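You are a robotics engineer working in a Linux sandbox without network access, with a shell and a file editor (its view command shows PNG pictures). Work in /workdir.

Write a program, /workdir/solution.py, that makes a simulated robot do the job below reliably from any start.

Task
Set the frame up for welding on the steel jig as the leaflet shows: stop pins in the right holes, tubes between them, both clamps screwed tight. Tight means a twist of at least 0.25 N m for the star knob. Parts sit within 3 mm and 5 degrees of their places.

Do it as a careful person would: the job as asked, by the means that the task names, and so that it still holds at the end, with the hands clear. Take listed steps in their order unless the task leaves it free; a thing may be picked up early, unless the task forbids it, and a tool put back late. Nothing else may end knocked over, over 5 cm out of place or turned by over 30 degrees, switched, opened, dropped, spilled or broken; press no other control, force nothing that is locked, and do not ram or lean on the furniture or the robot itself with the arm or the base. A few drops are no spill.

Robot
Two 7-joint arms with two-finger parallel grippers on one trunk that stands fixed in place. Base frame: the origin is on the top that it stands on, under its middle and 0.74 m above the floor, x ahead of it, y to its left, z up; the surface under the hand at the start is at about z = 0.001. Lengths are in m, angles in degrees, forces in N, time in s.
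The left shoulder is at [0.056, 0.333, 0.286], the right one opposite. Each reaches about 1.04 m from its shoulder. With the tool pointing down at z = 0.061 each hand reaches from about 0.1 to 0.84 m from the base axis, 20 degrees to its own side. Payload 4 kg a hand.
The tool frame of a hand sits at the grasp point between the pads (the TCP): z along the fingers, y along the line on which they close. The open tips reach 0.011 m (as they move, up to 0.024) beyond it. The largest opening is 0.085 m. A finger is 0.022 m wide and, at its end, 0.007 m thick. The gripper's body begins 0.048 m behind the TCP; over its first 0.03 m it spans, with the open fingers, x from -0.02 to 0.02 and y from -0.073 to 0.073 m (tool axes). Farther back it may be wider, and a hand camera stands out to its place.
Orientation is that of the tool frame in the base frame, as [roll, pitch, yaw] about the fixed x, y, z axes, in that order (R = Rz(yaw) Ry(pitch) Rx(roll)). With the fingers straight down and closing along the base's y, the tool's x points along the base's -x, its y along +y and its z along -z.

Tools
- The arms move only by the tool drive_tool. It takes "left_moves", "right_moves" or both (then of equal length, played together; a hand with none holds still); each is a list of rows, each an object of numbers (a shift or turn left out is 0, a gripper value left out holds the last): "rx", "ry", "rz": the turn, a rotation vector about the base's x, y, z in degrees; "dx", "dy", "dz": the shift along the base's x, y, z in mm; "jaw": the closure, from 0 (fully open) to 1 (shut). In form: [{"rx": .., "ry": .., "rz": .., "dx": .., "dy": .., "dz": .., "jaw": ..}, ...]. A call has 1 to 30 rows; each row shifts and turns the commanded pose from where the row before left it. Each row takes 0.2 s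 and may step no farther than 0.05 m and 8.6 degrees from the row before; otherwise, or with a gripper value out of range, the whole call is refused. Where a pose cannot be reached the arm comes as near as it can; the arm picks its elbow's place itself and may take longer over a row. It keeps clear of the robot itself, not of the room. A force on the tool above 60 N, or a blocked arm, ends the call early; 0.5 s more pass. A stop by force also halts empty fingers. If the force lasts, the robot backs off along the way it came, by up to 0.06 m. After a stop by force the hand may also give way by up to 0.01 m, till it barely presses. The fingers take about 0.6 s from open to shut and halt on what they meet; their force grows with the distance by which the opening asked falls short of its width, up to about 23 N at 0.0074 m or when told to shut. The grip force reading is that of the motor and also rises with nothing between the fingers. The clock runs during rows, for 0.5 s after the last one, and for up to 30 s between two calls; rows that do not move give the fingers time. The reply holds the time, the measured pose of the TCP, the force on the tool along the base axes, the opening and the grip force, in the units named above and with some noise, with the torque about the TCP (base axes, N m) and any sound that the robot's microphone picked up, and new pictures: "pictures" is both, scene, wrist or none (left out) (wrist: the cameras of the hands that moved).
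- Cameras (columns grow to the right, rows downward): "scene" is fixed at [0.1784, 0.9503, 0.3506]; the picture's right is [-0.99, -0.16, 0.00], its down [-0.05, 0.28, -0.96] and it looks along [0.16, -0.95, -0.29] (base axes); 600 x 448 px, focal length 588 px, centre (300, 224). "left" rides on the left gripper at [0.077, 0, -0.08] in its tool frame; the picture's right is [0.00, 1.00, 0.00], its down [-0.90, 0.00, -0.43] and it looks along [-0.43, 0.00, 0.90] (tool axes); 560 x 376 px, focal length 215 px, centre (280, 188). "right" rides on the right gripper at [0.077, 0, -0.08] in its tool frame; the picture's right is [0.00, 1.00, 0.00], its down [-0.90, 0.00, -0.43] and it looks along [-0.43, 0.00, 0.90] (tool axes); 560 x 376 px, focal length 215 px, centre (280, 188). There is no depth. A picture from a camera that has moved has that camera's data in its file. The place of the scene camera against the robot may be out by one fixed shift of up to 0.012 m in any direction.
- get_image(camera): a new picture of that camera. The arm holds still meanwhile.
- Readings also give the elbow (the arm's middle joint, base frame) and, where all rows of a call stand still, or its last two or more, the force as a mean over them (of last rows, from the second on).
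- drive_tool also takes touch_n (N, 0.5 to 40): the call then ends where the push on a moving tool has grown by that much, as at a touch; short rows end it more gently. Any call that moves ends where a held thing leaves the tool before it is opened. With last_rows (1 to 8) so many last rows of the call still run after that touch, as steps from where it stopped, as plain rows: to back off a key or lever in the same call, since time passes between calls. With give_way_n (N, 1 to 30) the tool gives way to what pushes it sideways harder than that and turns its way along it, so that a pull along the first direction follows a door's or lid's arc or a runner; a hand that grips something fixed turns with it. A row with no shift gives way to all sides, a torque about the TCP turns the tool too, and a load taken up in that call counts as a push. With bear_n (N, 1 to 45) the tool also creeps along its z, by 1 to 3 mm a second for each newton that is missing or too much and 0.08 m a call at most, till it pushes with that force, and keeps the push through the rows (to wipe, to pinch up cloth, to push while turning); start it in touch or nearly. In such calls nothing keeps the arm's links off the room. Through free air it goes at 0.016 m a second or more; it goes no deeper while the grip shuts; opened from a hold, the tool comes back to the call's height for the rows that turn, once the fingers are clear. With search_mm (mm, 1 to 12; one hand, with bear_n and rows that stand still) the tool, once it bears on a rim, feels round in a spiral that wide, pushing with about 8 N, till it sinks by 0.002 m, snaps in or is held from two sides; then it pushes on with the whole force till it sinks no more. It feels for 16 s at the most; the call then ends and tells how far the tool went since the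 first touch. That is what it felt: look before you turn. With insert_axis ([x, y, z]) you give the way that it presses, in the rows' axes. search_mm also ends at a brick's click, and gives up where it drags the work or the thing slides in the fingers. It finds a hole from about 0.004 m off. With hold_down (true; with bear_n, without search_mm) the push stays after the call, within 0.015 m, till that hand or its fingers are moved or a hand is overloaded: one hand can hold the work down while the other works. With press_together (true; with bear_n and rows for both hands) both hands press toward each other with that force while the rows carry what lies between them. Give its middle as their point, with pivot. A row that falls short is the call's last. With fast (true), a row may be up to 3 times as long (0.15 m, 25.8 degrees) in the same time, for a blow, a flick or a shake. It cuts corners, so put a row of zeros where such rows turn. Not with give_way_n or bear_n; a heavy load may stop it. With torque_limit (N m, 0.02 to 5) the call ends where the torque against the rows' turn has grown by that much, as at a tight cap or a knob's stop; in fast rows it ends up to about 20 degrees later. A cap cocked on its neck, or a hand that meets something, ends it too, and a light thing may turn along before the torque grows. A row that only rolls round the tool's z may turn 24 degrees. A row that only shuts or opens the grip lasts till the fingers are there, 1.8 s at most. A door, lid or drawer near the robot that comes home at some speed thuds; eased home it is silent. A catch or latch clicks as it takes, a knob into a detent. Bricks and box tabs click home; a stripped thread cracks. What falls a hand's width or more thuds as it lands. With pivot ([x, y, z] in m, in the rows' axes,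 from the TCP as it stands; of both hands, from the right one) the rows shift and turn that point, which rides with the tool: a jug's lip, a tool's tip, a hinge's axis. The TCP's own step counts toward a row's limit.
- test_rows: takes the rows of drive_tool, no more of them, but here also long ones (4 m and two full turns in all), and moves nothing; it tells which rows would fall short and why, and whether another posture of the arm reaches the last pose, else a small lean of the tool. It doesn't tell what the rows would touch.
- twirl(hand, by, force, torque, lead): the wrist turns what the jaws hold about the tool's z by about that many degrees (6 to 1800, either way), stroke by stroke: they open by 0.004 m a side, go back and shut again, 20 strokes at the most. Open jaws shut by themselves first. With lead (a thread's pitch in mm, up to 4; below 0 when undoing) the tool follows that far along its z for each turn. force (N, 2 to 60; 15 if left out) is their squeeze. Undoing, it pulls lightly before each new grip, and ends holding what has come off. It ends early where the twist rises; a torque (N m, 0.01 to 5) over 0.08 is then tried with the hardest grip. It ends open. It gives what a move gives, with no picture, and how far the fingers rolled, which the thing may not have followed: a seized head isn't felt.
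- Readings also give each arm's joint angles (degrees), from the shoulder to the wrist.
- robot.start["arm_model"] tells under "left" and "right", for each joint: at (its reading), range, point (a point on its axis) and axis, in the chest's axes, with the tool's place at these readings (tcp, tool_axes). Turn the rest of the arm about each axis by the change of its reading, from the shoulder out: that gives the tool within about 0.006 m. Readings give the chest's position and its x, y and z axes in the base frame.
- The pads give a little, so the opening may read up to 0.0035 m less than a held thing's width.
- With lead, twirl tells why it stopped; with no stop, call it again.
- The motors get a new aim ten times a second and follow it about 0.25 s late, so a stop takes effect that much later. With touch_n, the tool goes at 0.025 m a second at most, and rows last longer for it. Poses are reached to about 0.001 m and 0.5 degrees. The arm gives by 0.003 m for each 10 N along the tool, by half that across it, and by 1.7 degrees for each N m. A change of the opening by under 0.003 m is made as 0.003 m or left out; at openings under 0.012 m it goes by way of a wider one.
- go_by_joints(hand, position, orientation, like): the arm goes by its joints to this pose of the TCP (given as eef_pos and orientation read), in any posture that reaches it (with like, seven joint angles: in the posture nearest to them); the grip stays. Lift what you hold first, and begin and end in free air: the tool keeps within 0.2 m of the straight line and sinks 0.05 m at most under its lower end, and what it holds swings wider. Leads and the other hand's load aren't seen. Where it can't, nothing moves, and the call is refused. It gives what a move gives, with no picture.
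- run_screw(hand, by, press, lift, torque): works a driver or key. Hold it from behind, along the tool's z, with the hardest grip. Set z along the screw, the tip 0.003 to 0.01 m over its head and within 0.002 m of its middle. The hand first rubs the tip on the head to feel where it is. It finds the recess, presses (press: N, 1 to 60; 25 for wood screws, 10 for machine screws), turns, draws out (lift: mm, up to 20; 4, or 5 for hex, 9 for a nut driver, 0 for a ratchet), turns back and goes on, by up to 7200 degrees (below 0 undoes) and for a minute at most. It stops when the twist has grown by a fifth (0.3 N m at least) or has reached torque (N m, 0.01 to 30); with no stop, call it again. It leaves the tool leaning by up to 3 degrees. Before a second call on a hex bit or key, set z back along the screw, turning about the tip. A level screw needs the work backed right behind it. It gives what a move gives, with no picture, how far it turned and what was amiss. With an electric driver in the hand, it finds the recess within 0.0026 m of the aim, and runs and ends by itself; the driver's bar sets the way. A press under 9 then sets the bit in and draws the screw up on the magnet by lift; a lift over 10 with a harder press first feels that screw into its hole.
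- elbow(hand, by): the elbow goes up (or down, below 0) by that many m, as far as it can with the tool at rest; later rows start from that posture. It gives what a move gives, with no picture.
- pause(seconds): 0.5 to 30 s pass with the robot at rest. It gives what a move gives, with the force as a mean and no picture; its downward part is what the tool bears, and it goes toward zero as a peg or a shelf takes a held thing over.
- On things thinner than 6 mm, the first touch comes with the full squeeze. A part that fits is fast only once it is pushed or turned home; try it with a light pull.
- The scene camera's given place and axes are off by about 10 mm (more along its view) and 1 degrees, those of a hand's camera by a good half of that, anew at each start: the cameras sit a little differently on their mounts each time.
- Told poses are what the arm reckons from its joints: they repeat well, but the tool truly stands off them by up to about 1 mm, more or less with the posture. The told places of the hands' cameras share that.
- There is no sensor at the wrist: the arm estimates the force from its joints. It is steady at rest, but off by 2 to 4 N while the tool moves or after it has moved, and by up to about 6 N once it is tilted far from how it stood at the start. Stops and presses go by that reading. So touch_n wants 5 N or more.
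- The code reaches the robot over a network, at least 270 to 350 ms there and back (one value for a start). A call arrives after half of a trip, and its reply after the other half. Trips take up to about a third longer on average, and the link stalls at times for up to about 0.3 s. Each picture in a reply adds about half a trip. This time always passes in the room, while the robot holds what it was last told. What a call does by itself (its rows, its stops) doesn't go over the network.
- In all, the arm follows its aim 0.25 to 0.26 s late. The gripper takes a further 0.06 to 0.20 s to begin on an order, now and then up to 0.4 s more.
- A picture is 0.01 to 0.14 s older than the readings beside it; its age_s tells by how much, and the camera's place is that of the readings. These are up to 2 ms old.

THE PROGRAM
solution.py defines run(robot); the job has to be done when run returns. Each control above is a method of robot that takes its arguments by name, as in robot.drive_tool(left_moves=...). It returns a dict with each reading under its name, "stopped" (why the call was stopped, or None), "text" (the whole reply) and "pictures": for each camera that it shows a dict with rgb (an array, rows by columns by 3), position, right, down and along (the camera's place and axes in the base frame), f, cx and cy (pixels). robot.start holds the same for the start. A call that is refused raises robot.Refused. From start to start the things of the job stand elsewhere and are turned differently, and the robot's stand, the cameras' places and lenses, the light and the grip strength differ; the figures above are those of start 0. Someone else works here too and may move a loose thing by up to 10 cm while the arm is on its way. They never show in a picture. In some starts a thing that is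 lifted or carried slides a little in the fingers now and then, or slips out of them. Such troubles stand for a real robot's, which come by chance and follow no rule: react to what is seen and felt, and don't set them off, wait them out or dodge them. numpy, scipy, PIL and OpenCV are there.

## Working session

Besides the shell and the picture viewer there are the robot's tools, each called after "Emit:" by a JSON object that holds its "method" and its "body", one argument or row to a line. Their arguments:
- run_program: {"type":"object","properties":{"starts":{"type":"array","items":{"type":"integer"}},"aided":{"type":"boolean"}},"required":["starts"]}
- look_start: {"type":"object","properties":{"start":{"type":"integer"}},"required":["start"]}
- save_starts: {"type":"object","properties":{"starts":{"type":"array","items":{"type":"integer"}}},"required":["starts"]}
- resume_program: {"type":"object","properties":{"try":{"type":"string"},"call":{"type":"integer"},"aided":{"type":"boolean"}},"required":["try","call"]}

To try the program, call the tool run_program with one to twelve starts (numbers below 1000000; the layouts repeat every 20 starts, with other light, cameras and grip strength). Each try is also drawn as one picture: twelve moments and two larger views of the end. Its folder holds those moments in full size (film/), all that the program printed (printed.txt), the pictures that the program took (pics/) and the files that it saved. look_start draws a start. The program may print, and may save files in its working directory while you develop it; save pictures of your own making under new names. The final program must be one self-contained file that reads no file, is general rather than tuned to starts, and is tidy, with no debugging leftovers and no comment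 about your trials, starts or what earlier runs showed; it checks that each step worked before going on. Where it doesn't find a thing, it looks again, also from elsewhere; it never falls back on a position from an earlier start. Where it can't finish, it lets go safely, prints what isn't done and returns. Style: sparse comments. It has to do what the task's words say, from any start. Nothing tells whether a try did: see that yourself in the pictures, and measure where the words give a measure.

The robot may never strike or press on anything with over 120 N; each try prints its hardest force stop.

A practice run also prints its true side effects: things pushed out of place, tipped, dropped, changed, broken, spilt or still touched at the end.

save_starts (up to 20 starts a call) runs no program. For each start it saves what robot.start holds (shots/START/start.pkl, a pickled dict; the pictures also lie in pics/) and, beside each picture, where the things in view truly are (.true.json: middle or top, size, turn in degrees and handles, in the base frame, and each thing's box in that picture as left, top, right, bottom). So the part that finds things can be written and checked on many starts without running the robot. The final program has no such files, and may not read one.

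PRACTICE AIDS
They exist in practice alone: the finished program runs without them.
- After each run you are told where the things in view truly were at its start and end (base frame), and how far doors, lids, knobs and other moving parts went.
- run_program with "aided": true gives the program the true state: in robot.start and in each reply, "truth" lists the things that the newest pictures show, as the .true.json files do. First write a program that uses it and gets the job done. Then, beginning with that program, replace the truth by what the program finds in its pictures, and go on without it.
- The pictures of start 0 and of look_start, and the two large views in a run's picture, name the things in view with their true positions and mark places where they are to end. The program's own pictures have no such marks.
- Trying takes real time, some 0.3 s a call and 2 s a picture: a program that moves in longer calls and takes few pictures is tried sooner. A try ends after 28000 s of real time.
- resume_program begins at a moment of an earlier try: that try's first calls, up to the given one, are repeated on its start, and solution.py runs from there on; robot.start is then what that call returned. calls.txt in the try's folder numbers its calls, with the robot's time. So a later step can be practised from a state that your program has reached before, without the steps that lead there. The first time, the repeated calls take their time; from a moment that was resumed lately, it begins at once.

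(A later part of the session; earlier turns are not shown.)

```bash
cd /workdir && cat src/50_job.py src/90_run.py src/dev_log.py
```

```text
class Slot:
    """A place on the jig; entry is the height from which a part goes straight down into it."""

    def __init__(self, kind, p, yaw, entry):
        self.kind, self.nominal, self.entry = kind, pose(p, yaw), entry
        self.part = self.found = None
        self.tries = 0
        self.tight = False

    def __str__(self):
        return '{} at x = {:.0f} mm, y = {:.0f} mm on the jig'.format(self.kind.name, *self.nominal[:2, 3] * 1000)

    @property
    def done(self):
        return self.part is not None and (self.tight or self.kind is not KNOB)


class Job(Bench):
    NUDGES = np.array([(0, 0), (0, 0), (0, 1), (0, -1), (1, 0), (-1, 0), (1.2, 1.2), (-1.2, -1.2)]) * 0.001

    def __init__(self, robot):
        super().__init__(robot)
        pins = [(x * u, y * v, 0) for y, x, (u, v) in product((-1, 1), (1, -1), ((0.05, 0.15), (0.1, 0.1)))]
        self.slots = ([Slot(PIN, p, 0, 0.02) for p in sorted(pins, key=lambda p: p[1])]
                      + [Slot(LONG, (0.0735 * s, 0, 0), 90 * s, 0.038) for s in (1, -1)]
                      + [Slot(SHORT, (0, 0.1235 * s, 0), 90 + 90 * s, 0.038) for s in (1, -1)]
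                      + [Slot(CROSS, (0, 0, 0), 0, 0.025)]
                      + [Slot(BAR, (0, 0.05 * s, 0.025), 0, 0.027) for s in (1, -1)]
                      + [Slot(KNOB, (0, 0.05 * s, 0.049), 0, 0.004) for s in (1, -1)])

    def placed(self, kind):
        return [slot for slot in self.slots if slot.kind is kind and slot.part]

    def goal(self, slot):
        """Where on the jig to set a part down, given where its neighbours have come to lie."""
        goal, longs = slot.nominal, [other.found[:2, 3] - other.nominal[:2, 3] for other in self.placed(LONG)]
        if slot.kind is LONG:
            return goal @ pose((0, -0.001, 0))
        if slot.kind is SHORT and len(longs) == 2:
            s = np.sign(goal[1, 3])
            far, near = s * longs[0][1] - longs[0][0], s * longs[1][1] + longs[1][0]
            return shifted(goal, ((near - far) / 2, s * (near + far + 0.003) / 4, 0))
        if slot.kind is CROSS and len(longs) == 2:
            return pose((*np.mean(longs, 0), 0), heading((0.13, longs[0][1] - longs[1][1])))
        return goal

    def stops(self, arm, part, T, G, gaps, obstacles):
        """The ways in which a hand can stand at a part lying at T, with cost, pose, opening and wrist roll."""
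        found, own = [], part.kind.boxes(T)
        for S in part.kind.symmetries:
            tool = T @ S @ G
            if tool[2, 2] > -0.4 or abs(tool[2, 1]) > 0.6:
                continue
            cost = arm.strain(tool)
            if cost == np.inf or arm.strain(shifted(tool, UP * 0.07)) == np.inf:
                continue
            way = [shifted(tool, away(tool) * h) for h in (0, 0.012, 0.03, 0.06)]
            for k, gap in enumerate(part.kind.width + np.array(gaps)):
                balls = hand_balls(gap)
                if clearance(balls[balls[:, 3] > 0.005], tool, part.kind.boxes(T @ S)) < -0.001:
                    continue
                room = clearance(balls, way, obstacles)
                if room > 0.001:
                    crowd = ramp(clearance(balls[balls[:, 3] > 0.005], way, obstacles), 0.02, 0) + ramp(room, 0.0025, 0)
                    found.append((cost + crowd + k / 2 + np.degrees(np.arccos(-tool[2, 2] * 0.9999)) / 30,
                                  tool, gap, arm.posture(tool)[0][6]))
                    break
        return found

    def plan(self, part, goal, upright=False):
        """The handiest arm, grip pose, opening and end pose for taking a part to a goal."""
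        best, obstacles = (np.inf, None), self.obstacles(part)
        for base, G in sorted(part.kind.grasps(), key=lambda grasp: grasp[0]):
            if base >= best[0]:
                break
            if upright and G[2, 2] > -0.999:
                continue
            for arm in self.arms:
                picks = [pick for pick in self.stops(arm, part, part.T, G, (0.012, 0.007), obstacles)
                         if not any(a is arm and np.allclose(T, pick[1], atol=0.01) for a, T in part.barred)]
                drops = picks and self.stops(arm, part, goal, G, (0.006,), obstacles)
                for cost, pick, gap, roll in picks:
                    off, askew = apart(shifted(pick, UP * 0.1), arm.aim)
                    cost += base + off + askew / 300
                    if part.T[2, 3] < 0.002:
                        cost += 1 - self.bareness(apply(pick, hand_balls(gap + 0.006)[:12, :3] * [[[1, 1, 1]], [[1, -1, 1]]]).reshape(-1, 3))
                    for more, drop, _, end in drops:
                        total = cost + more + abs(end - roll) / 150
                        if total < best[0]:
                            best = total, (arm, pick, gap, drop @ inv(G), G)
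        return best[1]

    def spot(self, part, view):
        """Measures a part anew; tells whether it is still there."""
        level = abs(np.abs(part.T[2, :3]).max() - 1) < 1e-3
        for mm in (2, 6):
            fit = self.fit(part.kind, part.T, [view], part.kind.level(mm) if level else (mm, mm, mm, 3, 3, 3), part)
            if fit.good:
                part.T = fit.T
                return True
        return False

    def pick(self, part, plan):
        """Takes a part up by a plan; gives False if it turns out to lie otherwise."""
        arm, pick, gap, _, G = plan
        before, hover = part.T, 0.14 if part.kind is LONG else 0.085
        hovers = [shifted(pick, away(pick) * h) for h in (hover, hover - 0.03)]
        if not any(arm.strain(T) < np.inf and self.travel(arm, T, gap) for T in hovers):
            part.barred.append((arm, pick))
            return False
        if not self.spot(part, self.look(arm)):
            raise Gone(part, part.middle)
        part.T = part.kind.alike(part.T, before)
        if part.kind is PIN and part.T[2, 2] > 0.99:
            part.T[:3, :3] = before[:3, :3]
        off, askew = apart(part.T, before)
        if off > 0.006 or askew > 8:
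            return False
        pick = part.T @ inv(before) @ pick
        part.barred.append((arm, pick))
        if not arm.reaches([pick]):
            return False
        start = shifted(pick, away(pick) * 0.036)
        arm.move(start)
        arm.shift(pick[:3, 3] - arm.at[:3, 3], step=0.005, touch_n=9)
        if apart(arm.at, pick)[0] < 0.004:
            arm.grip(0)
            if abs(arm.gap - part.kind.width - 0.001) < 0.005:
                arm.held, part.barred = part, []
                arm.grasp = G @ pose(apply(inv(pick), arm.at[:3, 3]) * (1, 0, 1))
                return True
            arm.grip(gap)
        arm.move(shifted(pick, away(pick) * 0.06))
        return False

    def in_hand(self, arm, view):
        """Measures how the held part sits in the fingers."""
        for mm, degrees in ((2, 3), (5, 8), (12, 15)):
            fit = Fit(arm.held.kind, view.tool @ inv(arm.grasp), [view])
            if fit.refine((mm, 0.5, mm, 0.3, degrees, 0.3), view.tool).agreement > 0.6:
                arm.grasp = inv(fit.T) @ view.tool
                return True
        return False

    def insert(self, arm, slot, end):
        """Brings the held part over its place and down into it."""
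        kind = slot.kind
        turned = inv(self.jig @ self.goal(slot)) @ end
        inward = self.jig[:3, :3] @ slot.nominal[:3, 1] * 0.004 * (kind is LONG and not self.placed(SHORT))
        seat = arm.jig @ self.goal(slot) @ turned @ arm.grasp
        if not self.travel(arm, shifted(seat, inward + UP * (slot.entry + 0.016))):
            raise Trouble(f'no way to the place of the {slot}')
        for nudge in self.NUDGES:
            view = self.look(arm)
            self.in_hand(arm, view)
            seat = register(view, arm.jig) @ shifted(self.goal(slot), (*nudge, 0)) @ turned @ arm.grasp
            if inward.any():
                arm.move(shifted(seat, inward + UP * (slot.entry + 0.008)))
                if not arm.shift(-UP * (slot.entry - 0.003), step=0.005, touch_n=7):
                    arm.home_in(seat, (0.009, 0.007, 0.005, 0.003))
            else:
                arm.home_in(seat, slot.entry + np.array([0.011, 0.008, 0.005, 0.0025]))
            arm.shift(UP * (seat[2, 3] - 0.004 - arm.at[2, 3]), step=0.003, touch_n=6)
            high = arm.at[2, 3] - seat[2, 3]
            if high < (0.0015 if kind in (CROSS, KNOB) else 0.004):
                return
            arm.move(shifted(seat, inward + UP * (slot.entry + 0.016)), step=0.02)
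        raise Trouble(f'the {slot} does not go in')

    def release(self, arm):
        part, arm.held = arm.held, None
        part.T = arm.at @ inv(arm.grasp)
        arm.grip(arm.gap + 0.007)
        self.withdraw(arm, 0.13 if part.kind is LONG else 0.09)

    def withdraw(self, arm, by):
        heights = [h for h in np.arange(0.04, by + 0.001, 0.01) if arm.posture(shifted(arm.aim, UP * h))[1] < 0.73]
        arm.shift(away(arm.aim) * max(heights, default=0.04))

    def check(self, slot, part, view):
        """Measures a part at its place and books it there if it sits well."""
        jig = register(view, view.arm.jig)
        goal = jig @ self.goal(slot)
        fit = self.fit(part.kind, part.kind.alike(goal, part.T), [view], part.kind.level(1.5), part)
        found = part.kind.alike(inv(jig) @ fit.T, slot.nominal)
        off, askew = apart(found, slot.nominal)
        if fit.good:
            part.T = self.jig @ found
        if fit.good and off < 0.0025 and (askew < 3 or part.kind is PIN):
            slot.part, slot.found = part, found
        elif not fit.good:
            raise Gone(part, goal[:3, 3])

    def tighten(self, arm, slot):
        """Screws the knob under the hand down until the twist has risen, and tries it once more."""
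        part, arm.held = arm.held, None
        top, rose = arm.at[2, 3], 0
        for _ in range(6):
            reply = self.link.call('twirl', hand=arm.name, by=1080, force=15, torque=0.45, lead=1.25)
            arm.aim = arm.at
            rose = rose + 1 if 'rose to the torque' in (reply['stopped'] or '') else 0
            if rose > 1 and reply['fingers rolled'] < 15:
                break
        part.T = self.jig @ shifted(slot.nominal, -UP * 0.009)
        self.withdraw(arm, 0.08)
        if rose > 1 and top - arm.aim[2, 3] + 0.08 > 0.005:
            slot.part, slot.tight = part, True
        else:
            raise Gone(part, part.middle)

    def fill(self, slot):
        goal = self.jig @ self.goal(slot)
        booked = [other.part for other in self.slots]
        loose = [part for part in self.parts if part.kind is slot.kind and part not in booked]
        if not loose:
            raise Trouble(f'no {slot.kind.name} was found')
        part = min(loose, key=lambda part: np.linalg.norm(part.middle - goal[:3, 3]) - part.strayed)
        for _ in range(6):
            plan = self.plan(part, goal, slot.kind is KNOB)
            if plan is None:
                raise Trouble(f'no grip for the {slot}')
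            if self.pick(part, plan):
                break
        else:
            raise Trouble(f'the {slot.kind.name} could not be taken')
        arm = plan[0]
        part.strayed = True
        self.insert(arm, slot, plan[3])
        if slot.kind is KNOB:
            self.tighten(arm, slot)
        else:
            self.release(arm)
            self.check(slot, part, self.look(arm))

    def recover(self, trouble):
        """After a mishap: frees the hands and looks for the part that went astray."""
        for arm in self.arms:
            if arm.held and arm.gap < arm.held.kind.width - 0.014:
                trouble, arm.held = Gone(arm.held, arm.at[:3, 3]), None
                self.withdraw(arm, 0.08)
            elif arm.held:
                arm.shift(-UP * arm.at[2, 3], step=0.005, touch_n=6)
                part = arm.held
                self.release(arm)
                trouble = Gone(part, part.middle)
        if isinstance(trouble, Gone):
            self.parts.remove(trouble.part)
            self.seek(trouble.part.kind, trouble.near)

    def seek(self, kind, near):
        views, near = [], near * (1, 1, 0)
        for radius, height in ((0.1, 0.26), (0.16, 0.34), (0.2, 0.38)):
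            view = self.look_at(self.around(near, max(radius, kind.length / 2 + 0.03)), height, views)
            if view is None:
                continue
            views.append(view)
            fits = [self.fit(kind, T, [view], kind.level(3)) for stance in kind.stances
                    for level in self.supports(kind, stance, near, radius + 0.05)
                    for T in candidates(view, kind, stance, level, near, radius + 0.05, 4 + kind.count)
                    if all(np.linalg.norm(part.T[:3, 3] - T[:3, 3]) > 0.012 for part in self.parts)]
            fits = [fit for fit in fits if fit.shown > 0.7 and self.plausible(fit)]
            if fits:
                self.parts.append(Part(kind, max(fits, key=lambda fit: fit.agreement).T))
                self.parts[-1].strayed = True
                return
        self.survey()

    def work(self):
        first = self.find_the_jig()
        self.find_the_leaflet(self.calibrate(first) + self.calibrate(self.link.other(first)))
        self.survey()
        for slot in self.slots:
            while not slot.done and slot.tries < 4:
                slot.tries += 1
                try:
                    self.fill(slot)
                except Trouble as trouble:
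                    print('trouble:', trouble)
                    self.recover(trouble)
        for arm in self.arms:
            self.park(arm)


def run(robot):
    job = Job(robot)
    try:
        job.work()
    except (Trouble, robot.Refused) as trouble:
        print('stopped:', trouble)
    for slot in job.slots:
        if not slot.done:
            print('not done:', slot)


import pickle, time, traceback
np.set_printoptions(precision=4, suppress=True, linewidth=200)
_log = open('log.txt', 'w'); _S = {}
def L(*a):
    print(f"[{_S['rec'].n} {_S['rec'].clock:.0f}s]", *a, file=_log, flush=True)
def P(T):
    return '(%.1f %.1f %.1f y%.1f t%.1f)' % (*(T[:3, 3] * 1000), heading(T[:, 0]), np.degrees(np.arccos(np.clip(abs(T[2, 2]), 0, 1))) if T[2, 2] < -0.5 and False else np.degrees(np.arccos(np.clip(T[2, 2], -1, 1))))
class Rec:
    def __init__(s, robot):
        s._r = robot; s.start = robot.start; s.Refused = robot.Refused; s.n = 0; s.clock = 0; _S['rec'] = s; s.truth = None
    def __getattr__(s, name):
        def call(**kw):
            s.n += 1
            try: r = getattr(s._r, name)(**kw)
            except s.Refused as e:
                L('  # REFUSED', name, str(e)[:300]); raise
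            s.clock = r.get('clock', s.clock); s.truth = r.get('truth') or s.truth
            extra = [l for l in r['text'].split('\n') if l and not l.startswith(('left_', 'right_', 'chest', 'clock', 'right joints', 'left joints', 'taken', 'stops so')) and 'as much as was asked' not in l]
            if name == 'test_rows' and 'short' in r['text'] or name != 'test_rows' and extra: L('  #', name, str(extra)[:330])
            if name == 'go_by_joints': L('  # joints', kw['hand'], np.round(kw['like']), r[kw['hand'] + '_joint angles'])
            return r
        return call
def _wrap(cls, name, after):
    f = getattr(cls, name)
    def g(self, *a, **k):
        try: r = f(self, *a, **k)
        except Trouble as t:
            L(name, 'raised', t); raise
        after(self, r, *a, **k); return r
    setattr(cls, name, g)
def _dump(job, view, arm):
    who = [f.name for f in traceback.extract_stack() if f.name not in ('g', '_dump', 'look', 'look_at')][-1]
    n = _S['rec'].n; _S['view'] = n
    pickle.dump(dict(png=cv2.imencode('.png', view.raw.astype(np.uint8))[1], f=arm.focal, centre=arm.centre, tool=view.tool, gap=arm.gap, eye=arm.eye, arm=arm.name, jig=arm.jig, white=arm.white, wjig=job.jig,
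                     bodies=[(b.T, b.half, b.radius) for b in job.screens(arm)], truth=_S['rec'].truth, held=arm.held and arm.held.kind.name, grasp=arm.grasp,
                     rack=job.rack and (job.rack.T, job.rack.half), parts=[(p.kind.name, p.T, p is arm.held) for p in job.parts]), open(f'v{n:04d}_{who}.pkl', 'wb'))
    if who not in ('insert', 'fill'): L('  view', who, arm.name, view.p.round(3), np.round(arm.read('joint angles')).astype(int))
def _terr(kind, T):
    tr = [t for t in _S['rec'].truth or [] if t['name'] == kind.name]
    if not tr: return ''
    m = apply(T, kind.middle); t = min(tr, key=lambda t: np.linalg.norm(m - t['centre']))
    return f"err{((m - t['centre']) * 1000).round(1)} yaw{t['yaw']} tilt{t.get('tilt')}" if np.linalg.norm(m - t['centre']) < 0.1 else 'no truth'
def _fit(f, r, *a, **k):
    who = [x.name for x in traceback.extract_stack() if x.name not in ('g', '_fit', 'fit', '<listcomp>')][-1]
    if who != 'scan' and (who != 'seek' or f.agreement > 0.45): L('   fit', who, f.kind.name, P(f.T), 'sh%.2f ag%.2f ti%.2f' % (f.shown, f.agreement, f.tint), _terr(f.kind, f.T))
_wrap(Bench, 'look', _dump); _wrap(Fit, 'refine', _fit)
_wrap(Bench, 'calibrate', lambda j, r, arm: L('calibrated', arm.name, len(r), P(arm.jig), arm.eye[:3, 3], arm.white))
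_wrap(Bench, 'find_the_leaflet', lambda j, r, v: L('leaflet', np.round(j.leaflet, 3)))
_wrap(Bench, 'survey', lambda j, r: [L('  part', p.kind.name, P(p.T), _terr(p.kind, p.T)) for p in j.parts if not p.strayed and p.kind is not PIN] and L('missing', [(k.name, j.missing(k)) for k in KINDS if j.missing(k)]))
_wrap(Bench, 'travel', lambda j, r, arm, T, gap=None: r or L('  no travel', arm.name, P(T), arm.read('joint angles')))
_wrap(Job, 'plan', lambda j, r, part, *a, **k: L('plan', part.kind.name, P(part.T), r and (r[0].name, P(r[1]), round(r[2], 4), 'G', r[4][:3, 3].round(3))))
_wrap(Job, 'pick', lambda j, r, part, plan: L('pick', r, 'gap', plan[0].gap))
_wrap(Job, 'in_hand', lambda j, r, arm, v: L('  in hand', r, P(inv(arm.grasp)), rotvec(arm.grasp[:3, :3] @ tool_axes(round(heading(-arm.grasp[:, 0]) / 15) * 15).T).round(1), 'jig', P(inv(arm.jig) @ register(v, arm.jig))))
def _home(a, r, T, h): _S['seat'] = T; L('  homed', ((a.at[:3, 3] - T[:3, 3]) * 1000).round(1), rotvec(a.at[:3, :3] @ T[:3, :3].T).round(2), np.round(a.read('joint angles')).astype(int))
_wrap(Arm, 'home_in', _home)
def _shift(a, r, by, **o):
    if 'touch_n' in o and a.held and 'seat' in _S: L('  down', r, ((a.at[:3, 3] - _S['seat'][:3, 3]) * 1000).round(1), a.read('wrist_force'))
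_wrap(Arm, 'shift', _shift)
_wrap(Job, 'check', lambda j, r, slot, part, v: L('CHECK', slot, slot.part is not None, P(inv(j.jig @ slot.nominal) @ part.T)))
for _n in ('insert', 'fill', 'recover', 'seek', 'tighten'): _wrap(Job, _n, lambda *a, **k: None)
_run = run
def run(robot):
    rec = Rec(robot); t = time.process_time()
    try: _run(rec)
    finally: L('end, cpu', round(time.process_time() - t)); print('clock', rec.clock)
```

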